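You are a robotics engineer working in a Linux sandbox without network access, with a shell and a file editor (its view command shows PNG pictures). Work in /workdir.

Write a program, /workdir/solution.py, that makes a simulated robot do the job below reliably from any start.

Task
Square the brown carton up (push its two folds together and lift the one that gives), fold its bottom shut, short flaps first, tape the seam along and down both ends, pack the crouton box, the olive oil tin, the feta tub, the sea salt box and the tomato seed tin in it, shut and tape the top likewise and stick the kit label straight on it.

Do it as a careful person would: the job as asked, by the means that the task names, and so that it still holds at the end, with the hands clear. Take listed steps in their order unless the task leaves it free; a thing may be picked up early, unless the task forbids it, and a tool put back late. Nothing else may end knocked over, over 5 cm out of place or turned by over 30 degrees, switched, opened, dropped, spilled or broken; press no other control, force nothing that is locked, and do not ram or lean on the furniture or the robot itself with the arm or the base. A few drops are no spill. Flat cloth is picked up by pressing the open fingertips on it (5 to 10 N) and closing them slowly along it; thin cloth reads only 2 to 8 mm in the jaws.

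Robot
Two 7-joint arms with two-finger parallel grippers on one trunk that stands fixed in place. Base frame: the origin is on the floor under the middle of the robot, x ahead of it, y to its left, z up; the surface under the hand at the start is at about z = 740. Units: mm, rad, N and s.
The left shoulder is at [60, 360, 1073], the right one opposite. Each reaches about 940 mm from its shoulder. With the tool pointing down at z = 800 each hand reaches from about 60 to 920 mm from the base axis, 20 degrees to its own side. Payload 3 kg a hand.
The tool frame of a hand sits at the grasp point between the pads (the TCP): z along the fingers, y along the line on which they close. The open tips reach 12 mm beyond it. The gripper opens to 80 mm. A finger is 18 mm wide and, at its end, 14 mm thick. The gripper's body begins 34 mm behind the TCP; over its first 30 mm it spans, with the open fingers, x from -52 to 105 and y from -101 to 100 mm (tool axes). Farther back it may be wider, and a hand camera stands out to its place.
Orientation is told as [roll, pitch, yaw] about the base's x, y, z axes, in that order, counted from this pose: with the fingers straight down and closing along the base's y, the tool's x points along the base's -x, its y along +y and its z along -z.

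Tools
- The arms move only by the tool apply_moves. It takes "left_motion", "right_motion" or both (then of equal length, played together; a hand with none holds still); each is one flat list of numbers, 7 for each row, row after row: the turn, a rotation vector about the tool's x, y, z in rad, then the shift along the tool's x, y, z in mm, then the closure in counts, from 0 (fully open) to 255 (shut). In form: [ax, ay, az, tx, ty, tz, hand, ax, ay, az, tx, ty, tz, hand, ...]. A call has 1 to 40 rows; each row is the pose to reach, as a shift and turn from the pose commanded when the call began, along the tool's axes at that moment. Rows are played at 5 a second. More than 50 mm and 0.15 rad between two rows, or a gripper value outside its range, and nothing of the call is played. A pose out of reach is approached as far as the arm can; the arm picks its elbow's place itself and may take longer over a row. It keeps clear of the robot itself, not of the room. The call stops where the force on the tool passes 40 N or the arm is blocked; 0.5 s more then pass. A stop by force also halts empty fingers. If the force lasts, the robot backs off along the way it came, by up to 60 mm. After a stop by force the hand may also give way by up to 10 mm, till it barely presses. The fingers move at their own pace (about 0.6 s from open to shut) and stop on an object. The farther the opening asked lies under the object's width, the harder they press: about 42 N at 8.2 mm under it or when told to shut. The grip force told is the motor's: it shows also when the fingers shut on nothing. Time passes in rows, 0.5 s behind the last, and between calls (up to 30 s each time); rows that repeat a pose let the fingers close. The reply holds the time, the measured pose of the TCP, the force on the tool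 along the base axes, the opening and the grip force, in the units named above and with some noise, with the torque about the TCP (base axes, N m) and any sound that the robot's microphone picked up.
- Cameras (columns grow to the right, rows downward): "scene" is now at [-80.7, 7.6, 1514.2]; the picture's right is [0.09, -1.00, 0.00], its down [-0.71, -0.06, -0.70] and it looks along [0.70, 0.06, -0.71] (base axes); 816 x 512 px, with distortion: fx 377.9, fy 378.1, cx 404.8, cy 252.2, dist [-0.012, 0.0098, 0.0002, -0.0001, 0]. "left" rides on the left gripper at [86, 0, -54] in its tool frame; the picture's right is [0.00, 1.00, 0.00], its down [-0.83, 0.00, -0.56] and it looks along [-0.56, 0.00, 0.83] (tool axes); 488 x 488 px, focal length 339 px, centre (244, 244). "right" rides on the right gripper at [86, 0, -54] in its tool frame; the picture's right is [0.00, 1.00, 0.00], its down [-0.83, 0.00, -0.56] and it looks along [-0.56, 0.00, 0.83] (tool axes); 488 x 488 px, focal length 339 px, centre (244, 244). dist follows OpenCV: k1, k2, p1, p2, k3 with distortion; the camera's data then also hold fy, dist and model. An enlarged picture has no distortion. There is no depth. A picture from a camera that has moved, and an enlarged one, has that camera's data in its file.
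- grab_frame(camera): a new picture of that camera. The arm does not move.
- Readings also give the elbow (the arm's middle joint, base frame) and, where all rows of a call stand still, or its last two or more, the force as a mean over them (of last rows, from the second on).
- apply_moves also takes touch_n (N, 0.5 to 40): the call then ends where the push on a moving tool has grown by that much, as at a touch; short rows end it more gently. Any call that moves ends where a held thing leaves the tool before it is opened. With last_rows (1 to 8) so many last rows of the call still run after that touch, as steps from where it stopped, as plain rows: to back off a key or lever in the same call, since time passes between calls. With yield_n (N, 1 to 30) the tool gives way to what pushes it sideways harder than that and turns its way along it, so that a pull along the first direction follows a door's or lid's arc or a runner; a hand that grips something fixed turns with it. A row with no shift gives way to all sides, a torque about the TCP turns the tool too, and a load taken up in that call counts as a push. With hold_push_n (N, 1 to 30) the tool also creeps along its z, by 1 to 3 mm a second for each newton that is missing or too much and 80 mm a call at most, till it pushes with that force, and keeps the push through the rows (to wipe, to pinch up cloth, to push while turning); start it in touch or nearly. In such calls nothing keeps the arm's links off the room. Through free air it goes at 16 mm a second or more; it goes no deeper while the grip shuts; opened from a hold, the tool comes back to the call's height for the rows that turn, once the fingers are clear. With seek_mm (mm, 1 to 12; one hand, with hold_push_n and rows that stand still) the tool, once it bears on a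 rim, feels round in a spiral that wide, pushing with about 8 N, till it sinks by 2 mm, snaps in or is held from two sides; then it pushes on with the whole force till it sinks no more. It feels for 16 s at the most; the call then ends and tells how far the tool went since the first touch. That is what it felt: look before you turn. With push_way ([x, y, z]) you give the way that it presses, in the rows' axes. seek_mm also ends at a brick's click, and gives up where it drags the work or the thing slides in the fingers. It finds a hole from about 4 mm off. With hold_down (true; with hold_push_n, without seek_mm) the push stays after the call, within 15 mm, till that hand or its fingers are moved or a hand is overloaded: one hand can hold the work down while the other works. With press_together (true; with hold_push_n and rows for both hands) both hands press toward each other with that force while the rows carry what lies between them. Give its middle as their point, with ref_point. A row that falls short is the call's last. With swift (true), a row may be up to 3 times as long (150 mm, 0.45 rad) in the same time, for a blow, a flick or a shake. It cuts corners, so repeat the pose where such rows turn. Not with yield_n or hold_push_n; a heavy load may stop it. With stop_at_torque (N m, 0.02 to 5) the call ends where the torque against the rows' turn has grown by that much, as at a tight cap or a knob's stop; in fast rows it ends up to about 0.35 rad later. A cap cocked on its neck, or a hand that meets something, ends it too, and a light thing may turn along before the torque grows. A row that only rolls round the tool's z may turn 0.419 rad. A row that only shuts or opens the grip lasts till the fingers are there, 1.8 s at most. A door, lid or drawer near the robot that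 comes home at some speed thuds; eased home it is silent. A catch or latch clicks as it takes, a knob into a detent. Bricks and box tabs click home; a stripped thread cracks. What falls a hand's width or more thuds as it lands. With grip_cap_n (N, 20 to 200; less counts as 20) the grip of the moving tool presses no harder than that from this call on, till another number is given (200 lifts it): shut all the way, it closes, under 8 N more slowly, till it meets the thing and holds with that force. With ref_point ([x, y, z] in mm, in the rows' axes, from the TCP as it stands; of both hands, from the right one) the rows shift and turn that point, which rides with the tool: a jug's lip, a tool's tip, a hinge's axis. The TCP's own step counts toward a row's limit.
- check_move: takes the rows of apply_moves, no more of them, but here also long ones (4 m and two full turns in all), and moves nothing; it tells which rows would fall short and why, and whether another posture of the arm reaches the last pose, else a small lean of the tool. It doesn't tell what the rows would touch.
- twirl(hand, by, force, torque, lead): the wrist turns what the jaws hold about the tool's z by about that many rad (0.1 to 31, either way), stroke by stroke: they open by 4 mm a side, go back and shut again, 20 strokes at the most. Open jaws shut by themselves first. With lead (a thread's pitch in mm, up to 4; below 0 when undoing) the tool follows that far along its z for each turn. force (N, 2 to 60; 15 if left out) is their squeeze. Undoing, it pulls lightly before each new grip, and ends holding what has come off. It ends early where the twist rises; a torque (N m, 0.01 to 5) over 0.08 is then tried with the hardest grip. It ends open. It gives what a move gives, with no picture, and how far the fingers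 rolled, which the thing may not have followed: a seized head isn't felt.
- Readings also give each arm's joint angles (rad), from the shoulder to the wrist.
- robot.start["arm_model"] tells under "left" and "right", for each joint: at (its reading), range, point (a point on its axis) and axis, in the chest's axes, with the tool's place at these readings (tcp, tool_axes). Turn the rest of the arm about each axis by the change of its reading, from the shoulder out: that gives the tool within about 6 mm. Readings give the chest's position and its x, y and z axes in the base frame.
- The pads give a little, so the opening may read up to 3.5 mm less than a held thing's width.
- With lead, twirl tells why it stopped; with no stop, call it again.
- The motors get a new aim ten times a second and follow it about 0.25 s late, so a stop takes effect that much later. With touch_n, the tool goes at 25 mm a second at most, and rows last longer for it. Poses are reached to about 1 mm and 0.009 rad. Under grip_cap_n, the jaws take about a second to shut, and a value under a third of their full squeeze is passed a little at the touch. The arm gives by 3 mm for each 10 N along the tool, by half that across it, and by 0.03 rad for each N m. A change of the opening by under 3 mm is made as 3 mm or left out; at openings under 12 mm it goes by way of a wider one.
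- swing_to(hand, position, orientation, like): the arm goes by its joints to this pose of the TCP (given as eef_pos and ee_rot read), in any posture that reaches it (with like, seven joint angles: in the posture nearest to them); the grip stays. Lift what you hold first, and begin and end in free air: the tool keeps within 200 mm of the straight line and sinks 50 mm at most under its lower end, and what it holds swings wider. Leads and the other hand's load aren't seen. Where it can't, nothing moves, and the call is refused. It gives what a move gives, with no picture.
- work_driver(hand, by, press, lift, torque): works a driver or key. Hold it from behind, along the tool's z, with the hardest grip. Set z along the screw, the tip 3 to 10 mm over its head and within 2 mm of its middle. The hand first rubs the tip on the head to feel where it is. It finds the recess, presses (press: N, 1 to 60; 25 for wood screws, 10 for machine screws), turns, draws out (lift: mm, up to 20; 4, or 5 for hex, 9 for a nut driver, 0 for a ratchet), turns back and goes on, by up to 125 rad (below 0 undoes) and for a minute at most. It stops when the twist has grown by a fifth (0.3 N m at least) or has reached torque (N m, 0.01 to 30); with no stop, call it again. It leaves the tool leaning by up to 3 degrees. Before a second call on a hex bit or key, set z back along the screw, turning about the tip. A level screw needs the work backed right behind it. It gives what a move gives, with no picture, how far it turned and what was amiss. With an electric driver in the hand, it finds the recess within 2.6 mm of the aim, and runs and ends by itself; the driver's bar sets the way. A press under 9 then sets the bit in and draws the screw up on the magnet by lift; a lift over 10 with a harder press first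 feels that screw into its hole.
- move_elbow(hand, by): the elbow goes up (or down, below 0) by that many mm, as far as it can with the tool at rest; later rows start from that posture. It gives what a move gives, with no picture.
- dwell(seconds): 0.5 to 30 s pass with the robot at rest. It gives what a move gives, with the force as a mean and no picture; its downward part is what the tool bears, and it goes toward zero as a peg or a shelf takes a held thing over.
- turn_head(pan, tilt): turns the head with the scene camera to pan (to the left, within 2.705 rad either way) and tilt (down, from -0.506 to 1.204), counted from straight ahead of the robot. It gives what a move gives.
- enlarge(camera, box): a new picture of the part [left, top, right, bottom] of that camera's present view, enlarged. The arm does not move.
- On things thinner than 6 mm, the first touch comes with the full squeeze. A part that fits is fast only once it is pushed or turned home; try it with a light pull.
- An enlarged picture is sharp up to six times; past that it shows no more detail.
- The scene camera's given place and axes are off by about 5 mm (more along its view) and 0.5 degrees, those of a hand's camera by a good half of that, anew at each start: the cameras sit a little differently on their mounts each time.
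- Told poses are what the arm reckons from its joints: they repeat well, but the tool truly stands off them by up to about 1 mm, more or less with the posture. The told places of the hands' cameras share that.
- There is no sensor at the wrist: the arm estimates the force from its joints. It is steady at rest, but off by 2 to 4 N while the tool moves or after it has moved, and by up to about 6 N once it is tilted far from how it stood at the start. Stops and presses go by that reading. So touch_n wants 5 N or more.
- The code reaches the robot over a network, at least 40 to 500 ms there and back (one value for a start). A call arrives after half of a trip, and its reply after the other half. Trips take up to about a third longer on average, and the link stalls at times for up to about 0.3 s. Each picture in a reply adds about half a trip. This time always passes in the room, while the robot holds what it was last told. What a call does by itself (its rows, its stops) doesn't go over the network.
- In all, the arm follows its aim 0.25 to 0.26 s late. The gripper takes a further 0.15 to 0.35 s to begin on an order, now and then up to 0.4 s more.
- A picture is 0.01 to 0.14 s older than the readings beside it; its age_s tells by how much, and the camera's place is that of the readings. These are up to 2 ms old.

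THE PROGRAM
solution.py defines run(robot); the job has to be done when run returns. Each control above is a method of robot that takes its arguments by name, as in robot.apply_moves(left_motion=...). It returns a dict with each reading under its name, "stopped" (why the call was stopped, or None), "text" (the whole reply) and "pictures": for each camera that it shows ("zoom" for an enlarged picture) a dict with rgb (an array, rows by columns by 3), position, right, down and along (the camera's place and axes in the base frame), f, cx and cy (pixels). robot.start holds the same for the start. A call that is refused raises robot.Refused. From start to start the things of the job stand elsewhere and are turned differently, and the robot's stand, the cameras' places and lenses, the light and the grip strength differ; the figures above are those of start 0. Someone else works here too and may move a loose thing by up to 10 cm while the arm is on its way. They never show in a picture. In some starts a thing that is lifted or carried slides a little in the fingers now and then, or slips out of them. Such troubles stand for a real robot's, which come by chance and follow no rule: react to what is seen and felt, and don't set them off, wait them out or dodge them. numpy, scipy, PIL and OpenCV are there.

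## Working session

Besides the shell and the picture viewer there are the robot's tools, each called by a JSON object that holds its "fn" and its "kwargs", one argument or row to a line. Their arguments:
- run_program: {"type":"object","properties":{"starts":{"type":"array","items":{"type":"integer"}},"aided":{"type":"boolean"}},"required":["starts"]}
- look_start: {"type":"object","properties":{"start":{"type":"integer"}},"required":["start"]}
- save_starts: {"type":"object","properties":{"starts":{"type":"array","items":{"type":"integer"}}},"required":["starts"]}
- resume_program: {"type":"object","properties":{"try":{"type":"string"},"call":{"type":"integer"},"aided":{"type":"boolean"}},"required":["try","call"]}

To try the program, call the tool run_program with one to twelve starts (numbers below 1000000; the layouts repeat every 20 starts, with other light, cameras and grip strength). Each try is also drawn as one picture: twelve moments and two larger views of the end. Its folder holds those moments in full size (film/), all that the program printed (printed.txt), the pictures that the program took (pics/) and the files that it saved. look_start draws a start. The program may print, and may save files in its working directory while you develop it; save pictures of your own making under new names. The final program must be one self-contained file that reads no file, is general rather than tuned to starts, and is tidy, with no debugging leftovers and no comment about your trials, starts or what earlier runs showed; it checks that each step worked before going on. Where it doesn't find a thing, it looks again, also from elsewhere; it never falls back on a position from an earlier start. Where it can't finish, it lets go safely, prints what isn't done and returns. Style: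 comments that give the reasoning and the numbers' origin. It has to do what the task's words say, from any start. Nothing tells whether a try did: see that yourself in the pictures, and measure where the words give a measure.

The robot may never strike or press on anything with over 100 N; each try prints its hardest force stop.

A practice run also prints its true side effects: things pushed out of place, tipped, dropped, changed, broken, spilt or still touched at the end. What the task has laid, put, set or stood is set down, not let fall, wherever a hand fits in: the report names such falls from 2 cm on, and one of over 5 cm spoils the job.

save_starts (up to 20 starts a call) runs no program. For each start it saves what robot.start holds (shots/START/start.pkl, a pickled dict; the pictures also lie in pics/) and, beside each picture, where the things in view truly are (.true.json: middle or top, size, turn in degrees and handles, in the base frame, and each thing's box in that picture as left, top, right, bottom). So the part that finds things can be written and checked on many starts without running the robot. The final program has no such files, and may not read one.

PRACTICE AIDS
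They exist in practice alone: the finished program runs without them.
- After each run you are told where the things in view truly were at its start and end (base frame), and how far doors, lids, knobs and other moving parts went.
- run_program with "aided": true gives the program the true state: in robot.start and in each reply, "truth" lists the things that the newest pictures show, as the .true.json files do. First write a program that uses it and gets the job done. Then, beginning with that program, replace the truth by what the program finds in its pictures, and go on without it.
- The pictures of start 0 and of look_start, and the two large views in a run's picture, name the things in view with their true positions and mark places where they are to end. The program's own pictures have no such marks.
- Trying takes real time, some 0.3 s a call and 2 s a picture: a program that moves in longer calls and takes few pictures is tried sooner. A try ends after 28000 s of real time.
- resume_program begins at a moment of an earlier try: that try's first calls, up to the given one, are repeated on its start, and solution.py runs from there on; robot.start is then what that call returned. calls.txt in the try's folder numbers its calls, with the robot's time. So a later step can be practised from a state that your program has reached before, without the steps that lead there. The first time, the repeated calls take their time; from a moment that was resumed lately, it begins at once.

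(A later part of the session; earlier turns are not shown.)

{"fn": "run_program", "kwargs": {
  "starts": [11,12,13,14,15,17,18,19],
  "aided": true
}}

```text
start 11: the program ran to its end; ended at 19 s after 19 calls; force stops 0; side effects: none; picture: runs/063_start11/film.png
truly, at the start (base frame, mm): brown carton middle [419.0, 105.0, 742.0], turned -90.0 degrees; crouton box middle [413.0, 291.0, 760.0], turned 168.0 degrees; brown carton inside top [374.0, 105.0, 828.0], turned -90.0 degrees; olive oil tin middle [321.0, 483.0, 756.0], turned -131.0 degrees; feta tub middle [496.0, 473.0, 758.0], turned -54.0 degrees; sea salt box middle [609.0, 171.0, 756.0], turned 27.0 degrees; tomato seed tin middle [381.0, -463.0, 751.0], turned 57.0 degrees; kit label middle [554.0, 350.0, 815.0], turned -90.0 degrees; label feeder middle [580.0, 350.0, 777.0], turned -90.0 degrees; leaflet middle [793.0, -10.0, 873.0], turned -90.0 degrees; folded green t-shirt middle [416.0, 685.0, 771.0], turned -89.0 degrees; folded green t-shirt middle [419.0, 689.0, 750.0], turned -91.0 degrees; brown carton back top flap middle [513.0, -65.0, 752.0], turned to 0.0 degrees (shut 90.0, open 0.0); brown carton front top flap middle [513.0, 105.0, 742.0], turned to 0.0 degrees (shut 90.0, open 0.0); brown carton left top flap middle [509.0, 140.0, 749.0], turned to 0.0 degrees (shut 90.0, open 0.0); brown carton left wall middle [419.0, 140.0, 749.0], turned to 2.0 degrees (shut 90.0, open 0.0)
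truly, at the end (base frame, mm): brown carton middle [419.0, 105.0, 742.0], turned -90.0 degrees; crouton box middle [413.0, 291.0, 760.0], turned 168.0 degrees; brown carton inside top [374.0, 105.0, 828.0], turned -90.0 degrees; olive oil tin middle [321.0, 483.0, 756.0], turned -131.0 degrees; feta tub middle [496.0, 473.0, 758.0], turned -54.0 degrees; sea salt box middle [609.0, 171.0, 756.0], turned 27.0 degrees; tomato seed tin middle [381.0, -463.0, 751.0], turned 57.0 degrees; kit label middle [554.0, 350.0, 815.0], turned -90.0 degrees; label feeder middle [580.0, 350.0, 777.0], turned -90.0 degrees; green tape gun middle [448.0, -306.0, 769.0], turned 2.0 degrees; brown carton left top flap middle [509.0, 140.0, 749.0], turned to 0.0 degrees (shut 90.0, open 0.0); brown carton left wall middle [419.0, 140.0, 749.0], turned to 2.0 degrees (shut 90.0, open 0.0); brown carton front top flap middle [513.0, 105.0, 742.0], turned to 0.0 degrees (shut 90.0, open 0.0); brown carton right top flap middle [509.0, -100.0, 745.0], turned to -0.0 degrees (shut 90.0, open 0.0); brown carton right wall middle [419.0, -100.0, 745.0], turned to 2.0 degrees (shut 90.0, open 0.0); brown carton back top flap middle [513.0, -65.0, 752.0], turned to 0.0 degrees (shut 90.0, open 0.0)
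truly, parts that move: brown carton back top flap turns from 90 (shut) to 0 (open) degrees: 0 at the start, 0 to 0 on the way, 0 at the end; brown carton front top flap turns from 90 (shut) to 0 (open) degrees: 0 at the start, 0 to 0 on the way, 0 at the end; brown carton left top flap turns from 90 (shut) to 0 (open) degrees: 0 at the start, 0 to 0 on the way, 0 at the end; brown carton left wall turns from 90 (shut) to 0 (open) degrees: 2 at the start, 2 to 2 on the way, 2 at the end; brown carton back wall turns from 90 (shut) to 0 (open) degrees: 178 at the start, 178 to 178 on the way, 178 at the end; brown carton left bottom flap turns from 90 (shut) to 0 (open) degrees: 0 at the start, 0 to 0 on the way, 0 at the end; brown carton front bottom flap turns from 90 (shut) to 0 (open) degrees: 0 at the start, 0 to 0 on the way, 0 at the end; brown carton right wall turns from 90 (shut) to 0 (open) degrees: 2 at the start, 2 to 2 on the way, 2 at the end

start 12: the program ran to its end; ended at 19 s after 19 calls; force stops 0; side effects: none; picture: runs/063_start12/film.png
truly, at the start (base frame, mm): brown carton middle [619.0, 55.0, 742.0], turned -90.0 degrees; crouton box middle [534.0, 260.0, 760.0], turned 0.0 degrees; brown carton inside top [574.0, 55.0, 828.0], turned -90.0 degrees; olive oil tin middle [655.0, 313.0, 756.0], turned -93.0 degrees; feta tub middle [575.0, 447.0, 758.0], turned -165.0 degrees; sea salt box middle [730.0, 203.0, 756.0], turned -1.0 degrees; tomato seed tin middle [470.0, -521.0, 751.0], turned 21.0 degrees; kit label middle [754.0, 300.0, 815.0], turned -90.0 degrees; brown carton back wall middle [619.0, -115.0, 752.0], turned to 178.0 degrees (shut 90.0, open 0.0); brown carton back top flap middle [713.0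, -115.0, 752.0], turned to 0.0 degrees (shut 90.0, open 0.0); brown carton back bottom flap middle [525.0, -115.0, 752.0], turned to 0.0 degrees (shut 90.0, open 0.0); brown carton right bottom flap middle [529.0, -150.0, 745.0], turned to -0.0 degrees (shut 90.0, open 0.0); green tape gun middle [648.0, -356.0, 769.0], turned 2.0 degrees; brown carton front top flap middle [713.0, 55.0, 742.0], turned to 0.0 degrees (shut 90.0, open 0.0); brown carton left wall middle [619.0, 90.0, 749.0], turned to 2.0 degrees (shut 90.0, open 0.0); brown carton front bottom flap middle [525.0, 55.0, 742.0], turned to 0.0 degrees (shut 90.0, open 0.0)
truly, at the end (base frame, mm): brown carton middle [619.0, 55.0, 742.0], turned -90.0 degrees; crouton box middle [534.0, 260.0, 760.0], turned 0.0 degrees; brown carton inside top [574.0, 55.0, 828.0], turned -90.0 degrees; olive oil tin middle [655.0, 313.0, 756.0], turned -93.0 degrees; feta tub middle [575.0, 447.0, 758.0], turned -165.0 degrees; sea salt box middle [730.0, 203.0, 756.0], turned -1.0 degrees; tomato seed tin middle [470.0, -521.0, 751.0], turned 21.0 degrees; kit label middle [754.0, 300.0, 815.0], turned -90.0 degrees; green tape gun middle [648.0, -356.0, 769.0], turned 2.0 degrees; brown carton right bottom flap middle [529.0, -150.0, 745.0], turned to -0.0 degrees (shut 90.0, open 0.0); brown carton back bottom flap middle [525.0, -115.0, 752.0], turned to 0.0 degrees (shut 90.0, open 0.0); brown carton right wall middle [619.0, -150.0, 745.0], turned to 2.0 degrees (shut 90.0, open 0.0); brown carton back wall middle [619.0, -115.0, 752.0], turned to 178.0 degrees (shut 90.0, open 0.0); brown carton left bottom flap middle [529.0, 90.0, 749.0], turned to 0.0 degrees (shut 90.0, open 0.0); label feeder middle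 [780.0, 300.0, 777.0], turned -90.0 degrees; brown carton left wall middle [619.0, 90.0, 749.0], turned to 2.0 degrees (shut 90.0, open 0.0)
truly, parts that move: brown carton back wall turns from 90 (shut) to 0 (open) degrees: 178 at the start, 178 to 178 on the way, 178 at the end; brown carton back top flap turns from 90 (shut) to 0 (open) degrees: 0 at the start, 0 to 0 on the way, 0 at the end; brown carton back bottom flap turns from 90 (shut) to 0 (open) degrees: 0 at the start, 0 to 0 on the way, 0 at the end; brown carton right bottom flap turns from 90 (shut) to 0 (open) degrees: -0 at the start, -0 to -0 on the way, -0 at the end; brown carton front top flap turns from 90 (shut) to 0 (open) degrees: 0 at the start, 0 to 0 on the way, 0 at the end; brown carton left wall turns from 90 (shut) to 0 (open) degrees: 2 at the start, 2 to 2 on the way, 2 at the end; brown carton front bottom flap turns from 90 (shut) to 0 (open) degrees: 0 at the start, 0 to 0 on the way, 0 at the end; brown carton left bottom flap turns from 90 (shut) to 0 (open) degrees: 0 at the start, 0 to 0 on the way, 0 at the end

start 13: the program ran to its end; ended at 19 s after 19 calls; force stops 0; side effects: none; picture: runs/063_start13/film.png
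truly, at the start (base frame, mm): brown carton middle [469.0, 5.0, 742.0], turned -90.0 degrees; crouton box middle [374.0, 187.0, 760.0], turned 36.0 degrees; brown carton inside top [424.0, 5.0, 828.0], turned -90.0 degrees; olive oil tin middle [361.0, 344.0, 756.0], turned -58.0 degrees; feta tub middle [463.0, 369.0, 758.0], turned -172.0 degrees; sea salt box middle [513.0, 194.0, 756.0], turned 99.0 degrees; tomato seed tin middle [400.0, -553.0, 751.0], turned 172.0 degrees; kit label middle [604.0, 250.0, 815.0], turned -90.0 degrees; label feeder middle [630.0, 250.0, 777.0], turned -90.0 degrees; brown carton back wall middle [469.0, -165.0, 752.0], turned to 178.0 degrees (shut 90.0, open 0.0); brown carton left wall middle [469.0, 40.0, 749.0], turned to 2.0 degrees (shut 90.0, open 0.0); brown carton back top flap middle [563.0, -165.0, 752.0], turned to 0.0 degrees (shut 90.0, open 0.0); brown carton front top flap middle [563.0, 5.0, 742.0], turned to 0.0 degrees (shut 90.0, open 0.0); brown carton back bottom flap middle [375.0, -165.0, 752.0], turned to 0.0 degrees (shut 90.0, open 0.0); brown carton left top flap middle [559.0, 40.0, 749.0], turned to 0.0 degrees (shut 90.0, open 0.0); brown carton front bottom flap middle [375.0, 5.0, 742.0], turned to 0.0 degrees (shut 90.0, open 0.0)
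truly, at the end (base frame, mm): brown carton middle [469.0, 5.0, 742.0], turned -90.0 degrees; crouton box middle [374.0, 187.0, 760.0], turned 36.0 degrees; brown carton inside top [424.0, 5.0, 828.0], turned -90.0 degrees; olive oil tin middle [361.0, 344.0, 756.0], turned -58.0 degrees; feta tub middle [463.0, 369.0, 758.0], turned -172.0 degrees; sea salt box middle [513.0, 194.0, 756.0], turned 99.0 degrees; tomato seed tin middle [400.0, -553.0, 751.0], turned 172.0 degrees; kit label middle [604.0, 250.0, 815.0], turned -90.0 degrees; label feeder middle [630.0, 250.0, 777.0], turned -90.0 degrees; green tape gun middle [498.0, -406.0, 769.0], turned 2.0 degrees; brown carton right top flap middle [559.0, -200.0, 745.0], turned to -0.0 degrees (shut 90.0, open 0.0); brown carton right wall middle [469.0, -200.0, 745.0], turned to 2.0 degrees (shut 90.0, open 0.0); brown carton back top flap middle [563.0, -165.0, 752.0], turned to 0.0 degrees (shut 90.0, open 0.0); brown carton back wall middle [469.0, -165.0, 752.0], turned to 178.0 degrees (shut 90.0, open 0.0); brown carton right bottom flap middle [379.0, -200.0, 745.0], turned to -0.0 degrees (shut 90.0, open 0.0); brown carton back bottom flap middle [375.0, -165.0, 752.0], turned to 0.0 degrees (shut 90.0, open 0.0)
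truly, parts that move: brown carton back wall turns from 90 (shut) to 0 (open) degrees: 178 at the start, 178 to 178 on the way, 178 at the end; brown carton left wall turns from 90 (shut) to 0 (open) degrees: 2 at the start, 2 to 2 on the way, 2 at the end; brown carton back top flap turns from 90 (shut) to 0 (open) degrees: 0 at the start, 0 to 0 on the way, 0 at the end; brown carton front top flap turns from 90 (shut) to 0 (open) degrees: 0 at the start, 0 to 0 on the way, 0 at the end; brown carton back bottom flap turns from 90 (shut) to 0 (open) degrees: 0 at the start, 0 to 0 on the way, 0 at the end; brown carton left top flap turns from 90 (shut) to 0 (open) degrees: 0 at the start, 0 to 0 on the way, 0 at the end; brown carton front bottom flap turns from 90 (shut) to 0 (open) degrees: 0 at the start, 0 to 0 on the way, 0 at the end; brown carton left bottom flap turns from 90 (shut) to 0 (open) degrees: 0 at the start, 0 to 0 on the way, 0 at the end

start 14: the program ran to its end; ended at 21 s after 19 calls; force stops 0; side effects: none; picture: runs/063_start14/film.png
truly, at the start (base frame, mm): crouton box middle [441.0, 299.0, 760.0], turned -103.0 degrees; brown carton inside top [389.0, 59.0, 828.0], turned -88.0 degrees; olive oil tin middle [365.0, 485.0, 756.0], turned 16.0 degrees; feta tub middle [673.0, 104.0, 758.0], turned -51.0 degrees; sea salt box middle [501.0, 472.0, 756.0], turned 175.0 degrees; tomato seed tin middle [386.0, -515.0, 751.0], turned 0.0 degrees; kit label middle [580.0, 367.0, 815.0], turned -98.0 degrees; brown carton back top flap middle [535.0, -105.0, 752.0], turned to 0.0 degrees (shut 90.0, open 0.0); brown carton back wall middle [441.0, -109.0, 752.0], turned to 178.0 degrees (shut 90.0,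 open 0.0); green tape gun middle [493.0, -307.0, 769.0], turned -10.0 degrees; brown carton back bottom flap middle [347.0, -113.0, 752.0], turned to 0.0 degrees (shut 90.0, open 0.0); brown carton front top flap middle [528.0, 65.0, 742.0], turned to 0.0 degrees (shut 90.0, open 0.0); label feeder middle [606.0, 363.0, 777.0], turned -98.0 degrees; brown carton left top flap middle [522.0, 100.0, 749.0], turned to 0.0 degrees (shut 90.0, open 0.0); brown carton left wall middle [432.0, 96.0, 749.0], turned to 2.0 degrees (shut 90.0, open 0.0); brown carton front bottom flap middle [340.0, 57.0, 742.0], turned to 0.0 degrees (shut 90.0, open 0.0)
truly, at the end (base frame, mm): brown carton middle [434.0, 61.0, 742.0], turned -88.0 degrees; crouton box middle [441.0, 299.0, 760.0], turned -103.0 degrees; brown carton inside top [389.0, 59.0, 828.0], turned -88.0 degrees; olive oil tin middle [365.0, 485.0, 756.0], turned 16.0 degrees; feta tub middle [673.0, 104.0, 758.0], turned -51.0 degrees; sea salt box middle [501.0, 472.0, 756.0], turned 175.0 degrees; tomato seed tin middle [386.0, -515.0, 751.0], turned 0.0 degrees; kit label middle [580.0, 367.0, 815.0], turned -98.0 degrees; green tape gun middle [493.0, -307.0, 769.0], turned -10.0 degrees; label feeder middle [606.0, 363.0, 777.0], turned -98.0 degrees; brown carton right top flap middle [532.0, -140.0, 745.0], turned to -0.0 degrees (shut 90.0, open 0.0); brown carton right wall middle [443.0, -144.0, 745.0], turned to 2.0 degrees (shut 90.0, open 0.0); brown carton back top flap middle [535.0, -105.0, 752.0], turned to 0.0 degrees (shut 90.0, open 0.0); brown carton left top flap middle [522.0, 100.0, 749.0], turned to 0.0 degrees (shut 90.0, open 0.0); brown carton back wall middle [441.0, -109.0, 752.0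], turned to 178.0 degrees (shut 90.0, open 0.0); brown carton left wall middle [432.0, 96.0, 749.0], turned to 2.0 degrees (shut 90.0, open 0.0)
truly, parts that move: brown carton back top flap turns from 90 (shut) to 0 (open) degrees: 0 at the start, 0 to 0 on the way, 0 at the end; brown carton back wall turns from 90 (shut) to 0 (open) degrees: 178 at the start, 178 to 178 on the way, 178 at the end; brown carton back bottom flap turns from 90 (shut) to 0 (open) degrees: 0 at the start, 0 to 0 on the way, 0 at the end; brown carton front top flap turns from 90 (shut) to 0 (open) degrees: 0 at the start, 0 to 0 on the way, 0 at the end; brown carton left top flap turns from 90 (shut) to 0 (open) degrees: 0 at the start, 0 to 0 on the way, 0 at the end; brown carton left wall turns from 90 (shut) to 0 (open) degrees: 2 at the start, 2 to 2 on the way, 2 at the end; brown carton front bottom flap turns from 90 (shut) to 0 (open) degrees: 0 at the start, 0 to 0 on the way, 0 at the end; brown carton right bottom flap turns from 90 (shut) to 0 (open) degrees: -0 at the start, -0 to -0 on the way, -0 at the end

start 15: the program ran to its end; ended at 25 s after 19 calls; force stops 0; side effects: none; picture: runs/063_start15/film.png
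truly, at the start (base frame, mm): brown carton middle [531.0, 33.0, 742.0], turned -67.0 degrees; crouton box middle [490.0, 248.0, 760.0], turned -46.0 degrees; brown carton inside top [490.0, 16.0, 828.0], turned -67.0 degrees; olive oil tin middle [479.0, 348.0, 756.0], turned 0.0 degrees; feta tub middle [601.0, 359.0, 758.0], turned -175.0 degrees; sea salt box middle [460.0, 438.0, 756.0], turned -67.0 degrees; tomato seed tin middle [452.0, -467.0, 751.0], turned 76.0 degrees; kit label middle [732.0, 285.0, 815.0], turned -69.0 degrees; label feeder middle [756.0, 295.0, 777.0], turned -69.0 degrees; brown carton left bottom flap middle [435.0, 30.0, 749.0], turned to 0.0 degrees (shut 90.0, open 0.0); brown carton front bottom flap middle [445.0, -4.0, 742.0], turned to 0.0 degrees (shut 90.0, open 0.0); brown carton left top flap middle [600.0, 101.0, 749.0], turned to 0.0 degrees (shut 90.0, open 0.0); brown carton back bottom flap middle [512.0, -160.0, 752.0], turned to 0.0 degrees (shut 90.0, open 0.0); folded green t-shirt middle [566.0, 635.0, 771.0], turned -89.0 degrees; brown carton left wall middle [517.0, 65.0, 749.0], turned to 2.0 degrees (shut 90.0, open 0.0); folded green t-shirt middle [569.0, 640.0, 750.0], turned -91.0 degrees
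truly, at the end (base frame, mm): brown carton middle [531.0, 33.0, 742.0], turned -67.0 degrees; crouton box middle [490.0, 248.0, 760.0], turned -46.0 degrees; brown carton inside top [490.0, 16.0, 828.0], turned -67.0 degrees; olive oil tin middle [479.0, 348.0, 756.0], turned 0.0 degrees; feta tub middle [601.0, 359.0, 758.0], turned -175.0 degrees; sea salt box middle [460.0, 438.0, 756.0], turned -67.0 degrees; tomato seed tin middle [452.0, -467.0, 751.0], turned 76.0 degrees; kit label middle [732.0, 285.0, 815.0], turned -69.0 degrees; green tape gun middle [651.0, -345.0, 769.0], turned 2.0 degrees; brown carton right bottom flap middle [529.0, -191.0, 745.0], turned to -0.0 degrees (shut 90.0, open 0.0); brown carton back bottom flap middle [512.0, -160.0, 752.0], turned to 0.0 degrees (shut 90.0, open 0.0); brown carton back wall middle [598.0, -123.0, 752.0], turned to 178.0 degrees (shut 90.0, open 0.0); label feeder middle [756.0, 295.0, 777.0], turned -69.0 degrees; brown carton left top flap middle [600.0, 101.0, 749.0], turned to 0.0 degrees (shut 90.0, open 0.0); brown carton left wall middle [517.0, 65.0, 749.0], turned to 2.0 degrees (shut 90.0, open 0.0); brown carton front top flap middle [617.0, 70.0, 742.0], turned to 0.0 degrees (shut 90.0, open 0.0)
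truly, parts that move: brown carton left bottom flap turns from 90 (shut) to 0 (open) degrees: 0 at the start, 0 to 0 on the way, 0 at the end; brown carton front bottom flap turns from 90 (shut) to 0 (open) degrees: 0 at the start, 0 to 0 on the way, 0 at the end; brown carton left top flap turns from 90 (shut) to 0 (open) degrees: 0 at the start, 0 to 0 on the way, 0 at the end; brown carton back bottom flap turns from 90 (shut) to 0 (open) degrees: 0 at the start, 0 to 0 on the way, 0 at the end; brown carton left wall turns from 90 (shut) to 0 (open) degrees: 2 at the start, 2 to 2 on the way, 2 at the end; brown carton back wall turns from 90 (shut) to 0 (open) degrees: 178 at the start, 178 to 178 on the way, 178 at the end; brown carton right bottom flap turns from 90 (shut) to 0 (open) degrees: -0 at the start, -0 to -0 on the way, -0 at the end; brown carton back top flap turns from 90 (shut) to 0 (open) degrees: 0 at the start, 0 to 0 on the way, 0 at the end

start 17: the program ran to its end; ended at 17 s after 19 calls; force stops 0; side effects: none; picture: runs/063_start17/film.png
truly, at the start (base frame, mm): brown carton middle [500.0, 13.0, 742.0], turned -89.0 degrees; crouton box middle [500.0, 380.0, 760.0], turned 73.0 degrees; brown carton inside top [455.0, 12.0, 828.0], turned -89.0 degrees; olive oil tin middle [652.0, 407.0, 756.0], turned -177.0 degrees; feta tub middle [573.0, 205.0, 758.0], turned 180.0 degrees; sea salt box middle [402.0, 381.0, 756.0], turned -8.0 degrees; tomato seed tin middle [601.0, -519.0, 751.0], turned 91.0 degrees; kit label middle [736.0, 265.0, 815.0], turned -71.0 degrees; brown carton back wall middle [503.0, -157.0, 752.0], turned to 178.0 degrees (shut 90.0, open 0.0); brown carton back top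 flap middle [596.0, -156.0, 752.0], turned to 0.0 degrees (shut 90.0, open 0.0); brown carton back bottom flap middle [409.0, -159.0, 752.0], turned to 0.0 degrees (shut 90.0, open 0.0); brown carton front top flap middle [594.0, 14.0, 742.0], turned to 0.0 degrees (shut 90.0, open 0.0); brown carton left wall middle [499.0, 48.0, 749.0], turned to 2.0 degrees (shut 90.0, open 0.0); brown carton left top flap middle [589.0, 49.0, 749.0], turned to 0.0 degrees (shut 90.0, open 0.0); brown carton front bottom flap middle [406.0, 11.0, 742.0], turned to 0.0 degrees (shut 90.0, open 0.0); brown carton left bottom flap middle [409.0, 46.0, 749.0], turned to 0.0 degrees (shut 90.0, open 0.0)
truly, at the end (base frame, mm): brown carton middle [500.0, 13.0, 742.0], turned -89.0 degrees; crouton box middle [500.0, 380.0, 760.0], turned 73.0 degrees; brown carton inside top [455.0, 12.0, 828.0], turned -89.0 degrees; olive oil tin middle [652.0, 407.0, 756.0], turned -177.0 degrees; feta tub middle [573.0, 205.0, 758.0], turned 180.0 degrees; sea salt box middle [402.0, 381.0, 756.0], turned -8.0 degrees; tomato seed tin middle [601.0, -519.0, 751.0], turned 91.0 degrees; kit label middle [736.0, 265.0, 815.0], turned -71.0 degrees; green tape gun middle [528.0, -334.0, 769.0], turned -9.0 degrees; brown carton right wall middle [503.0, -193.0, 745.0], turned to 2.0 degrees (shut 90.0, open 0.0); brown carton back wall middle [503.0, -157.0, 752.0], turned to 178.0 degrees (shut 90.0, open 0.0); brown carton back top flap middle [596.0, -156.0, 752.0], turned to 0.0 degrees (shut 90.0, open 0.0); brown carton right bottom flap middle [413.0, -194.0, 745.0], turned to -0.0 degrees (shut 90.0, open 0.0); brown carton back bottom flap middle [409.0, -159.0, 752.0], turned to 0.0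 degrees (shut 90.0, open 0.0); label feeder middle [760.0, 273.0, 777.0], turned -71.0 degrees; brown carton left wall middle [499.0, 48.0, 749.0], turned to 2.0 degrees (shut 90.0, open 0.0)
truly, parts that move: brown carton back wall turns from 90 (shut) to 0 (open) degrees: 178 at the start, 178 to 178 on the way, 178 at the end; brown carton back top flap turns from 90 (shut) to 0 (open) degrees: 0 at the start, 0 to 0 on the way, 0 at the end; brown carton back bottom flap turns from 90 (shut) to 0 (open) degrees: 0 at the start, 0 to 0 on the way, 0 at the end; brown carton front top flap turns from 90 (shut) to 0 (open) degrees: 0 at the start, 0 to 0 on the way, 0 at the end; brown carton left wall turns from 90 (shut) to 0 (open) degrees: 2 at the start, 2 to 2 on the way, 2 at the end; brown carton left top flap turns from 90 (shut) to 0 (open) degrees: 0 at the start, 0 to 0 on the way, 0 at the end; brown carton front bottom flap turns from 90 (shut) to 0 (open) degrees: 0 at the start, 0 to 0 on the way, 0 at the end; brown carton left bottom flap turns from 90 (shut) to 0 (open) degrees: 0 at the start, 0 to 0 on the way, 0 at the end

start 18: the program ran to its end; ended at 20 s after 19 calls; force stops 0; side effects: none; picture: runs/063_start18/film.png
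truly, at the start (base frame, mm): brown carton middle [622.0, 84.0, 742.0], turned -85.0 degrees; crouton box middle [516.0, 283.0, 760.0], turned 151.0 degrees; brown carton inside top [578.0, 81.0, 828.0], turned -85.0 degrees; olive oil tin middle [446.0, 436.0, 756.0], turned -56.0 degrees; feta tub middle [658.0, 319.0, 758.0], turned -27.0 degrees; sea salt box middle [672.0, 451.0, 756.0], turned 35.0 degrees; tomato seed tin middle [572.0, -492.0, 751.0], turned -116.0 degrees; kit label middle [791.0, 322.0, 815.0], turned -106.0 degrees; brown carton back bottom flap middle [543.0, -93.0, 752.0], turned to 0.0 degrees (shut 90.0, open 0.0); brown carton right bottom flap middle [549.0, -127.0, 745.0], turned to -0.0 degrees (shut 90.0, open 0.0); brown carton back wall middle [636.0, -85.0, 752.0], turned to 178.0 degrees (shut 90.0, open 0.0); brown carton left bottom flap middle [530.0, 112.0, 749.0], turned to 0.0 degrees (shut 90.0, open 0.0); brown carton front bottom flap middle [529.0, 77.0, 742.0], turned to 0.0 degrees (shut 90.0, open 0.0); green tape gun middle [583.0, -273.0, 769.0], turned 3.0 degrees; brown carton back top flap middle [730.0, -78.0, 752.0], turned to 0.0 degrees (shut 90.0, open 0.0); brown carton left wall middle [620.0, 119.0, 749.0], turned to 2.0 degrees (shut 90.0, open 0.0)
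truly, at the end (base frame, mm): brown carton middle [622.0, 84.0, 742.0], turned -85.0 degrees; crouton box middle [516.0, 283.0, 760.0], turned 151.0 degrees; brown carton inside top [578.0, 81.0, 828.0], turned -85.0 degrees; olive oil tin middle [446.0, 436.0, 756.0], turned -56.0 degrees; feta tub middle [658.0, 319.0, 758.0], turned -27.0 degrees; sea salt box middle [672.0, 451.0, 756.0], turned 35.0 degrees; tomato seed tin middle [572.0, -492.0, 751.0], turned -116.0 degrees; kit label middle [791.0, 322.0, 815.0], turned -106.0 degrees; green tape gun middle [583.0, -273.0, 769.0], turned 3.0 degrees; brown carton right bottom flap middle [549.0, -127.0, 745.0], turned to -0.0 degrees (shut 90.0, open 0.0); brown carton left bottom flap middle [530.0, 112.0, 749.0], turned to 0.0 degrees (shut 90.0, open 0.0); brown carton back bottom flap middle [543.0, -93.0, 752.0], turned to 0.0 degrees (shut 90.0, open 0.0); brown carton left wall middle [620.0, 119.0, 749.0], turned to 2.0 degrees (shut 90.0, open 0.0); brown carton front bottom flap middle [529.0, 77.0, 742.0], turned to 0.0 degrees (shut 90.0, open 0.0); brown carton back wall middle [636.0, -85.0, 752.0], turned to 178.0 degrees (shut 90.0, open 0.0); brown carton left top flap middle [709.0, 126.0, 749.0], turned to 0.0 degrees (shut 90.0, open 0.0)
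truly, parts that move: brown carton back bottom flap turns from 90 (shut) to 0 (open) degrees: 0 at the start, 0 to 0 on the way, 0 at the end; brown carton right bottom flap turns from 90 (shut) to 0 (open) degrees: -0 at the start, -0 to -0 on the way, -0 at the end; brown carton back wall turns from 90 (shut) to 0 (open) degrees: 178 at the start, 178 to 178 on the way, 178 at the end; brown carton left bottom flap turns from 90 (shut) to 0 (open) degrees: 0 at the start, 0 to 0 on the way, 0 at the end; brown carton front bottom flap turns from 90 (shut) to 0 (open) degrees: 0 at the start, 0 to 0 on the way, 0 at the end; brown carton back top flap turns from 90 (shut) to 0 (open) degrees: 0 at the start, 0 to 0 on the way, 0 at the end; brown carton left wall turns from 90 (shut) to 0 (open) degrees: 2 at the start, 2 to 2 on the way, 2 at the end; brown carton left top flap turns from 90 (shut) to 0 (open) degrees: 0 at the start, 0 to 0 on the way, 0 at the end

start 19: the program ran to its end; ended at 23 s after 19 calls; force stops 0; side effects: none; picture: runs/063_start19/film.png
truly, at the start (base frame, mm): brown carton middle [519.0, 205.0, 742.0], turned -90.0 degrees; crouton box middle [580.0, 583.0, 760.0], turned -88.0 degrees; brown carton inside top [474.0, 205.0, 828.0], turned -90.0 degrees; olive oil tin middle [451.0, 560.0, 756.0], turned -74.0 degrees; feta tub middle [538.0, 455.0, 758.0], turned 91.0 degrees; sea salt box middle [467.0, 450.0, 756.0], turned -105.0 degrees; tomato seed tin middle [442.0, -364.0, 751.0], turned 16.0 degrees; kit label middle [654.0, 450.0, 815.0], turned -90.0 degrees; brown carton back wall middle [519.0, 35.0, 752.0], turned to 178.0 degrees (shut 90.0, open 0.0); brown carton back bottom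 flap middle [425.0, 35.0, 752.0], turned to 0.0 degrees (shut 90.0, open 0.0); brown carton back top flap middle [613.0, 35.0, 752.0], turned to 0.0 degrees (shut 90.0, open 0.0); brown carton front bottom flap middle [425.0, 205.0, 742.0], turned to 0.0 degrees (shut 90.0, open 0.0); brown carton left wall middle [519.0, 240.0, 749.0], turned to 2.0 degrees (shut 90.0, open 0.0); brown carton left bottom flap middle [429.0, 240.0, 749.0], turned to 0.0 degrees (shut 90.0, open 0.0); brown carton front top flap middle [613.0, 205.0, 742.0], turned to 0.0 degrees (shut 90.0, open 0.0); brown carton left top flap middle [609.0, 240.0, 749.0], turned to 0.0 degrees (shut 90.0, open 0.0)
truly, at the end (base frame, mm): crouton box middle [580.0, 583.0, 760.0], turned -88.0 degrees; brown carton inside top [474.0, 205.0, 828.0], turned -90.0 degrees; olive oil tin middle [451.0, 560.0, 756.0], turned -74.0 degrees; feta tub middle [538.0, 455.0, 758.0], turned 91.0 degrees; sea salt box middle [467.0, 450.0, 756.0], turned -105.0 degrees; tomato seed tin middle [442.0, -364.0, 751.0], turned 16.0 degrees; kit label middle [654.0, 450.0, 815.0], turned -90.0 degrees; green tape gun middle [548.0, -206.0, 769.0], turned 2.0 degrees; brown carton left wall middle [519.0, 240.0, 749.0], turned to 2.0 degrees (shut 90.0, open 0.0); brown carton left top flap middle [609.0, 240.0, 749.0], turned to 0.0 degrees (shut 90.0, open 0.0); brown carton left bottom flap middle [429.0, 240.0, 749.0], turned to 0.0 degrees (shut 90.0, open 0.0); brown carton front top flap middle [613.0, 205.0, 742.0], turned to 0.0 degrees (shut 90.0, open 0.0); brown carton front bottom flap middle [425.0, 205.0, 742.0], turned to 0.0 degrees (shut 90.0, open 0.0); planter pot middle [519.0, -495.0, 769.0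], turned -90.0 degrees; label feeder middle [680.0, 450.0, 777.0], turned -90.0 degrees; chive seedling middle [644.0, -508.0, 794.0], turned -90.0 degrees
truly, parts that move: brown carton back wall turns from 90 (shut) to 0 (open) degrees: 178 at the start, 178 to 178 on the way, 178 at the end; brown carton back bottom flap turns from 90 (shut) to 0 (open) degrees: 0 at the start, 0 to 0 on the way, 0 at the end; brown carton back top flap turns from 90 (shut) to 0 (open) degrees: 0 at the start, 0 to 0 on the way, 0 at the end; brown carton front bottom flap turns from 90 (shut) to 0 (open) degrees: 0 at the start, 0 to 0 on the way, 0 at the end; brown carton left wall turns from 90 (shut) to 0 (open) degrees: 2 at the start, 2 to 2 on the way, 2 at the end; brown carton left bottom flap turns from 90 (shut) to 0 (open) degrees: 0 at the start, 0 to 0 on the way, 0 at the end; brown carton front top flap turns from 90 (shut) to 0 (open) degrees: 0 at the start, 0 to 0 on the way, 0 at the end; brown carton left top flap turns from 90 (shut) to 0 (open) degrees: 0 at the start, 0 to 0 on the way, 0 at the end
```

```bash
cd /workdir; for d in runs/06[23]_start*; do cp $d/survey.pkl sv/${d##*start}.pkl; done; ls sv | wc -l
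```

```text
20
```

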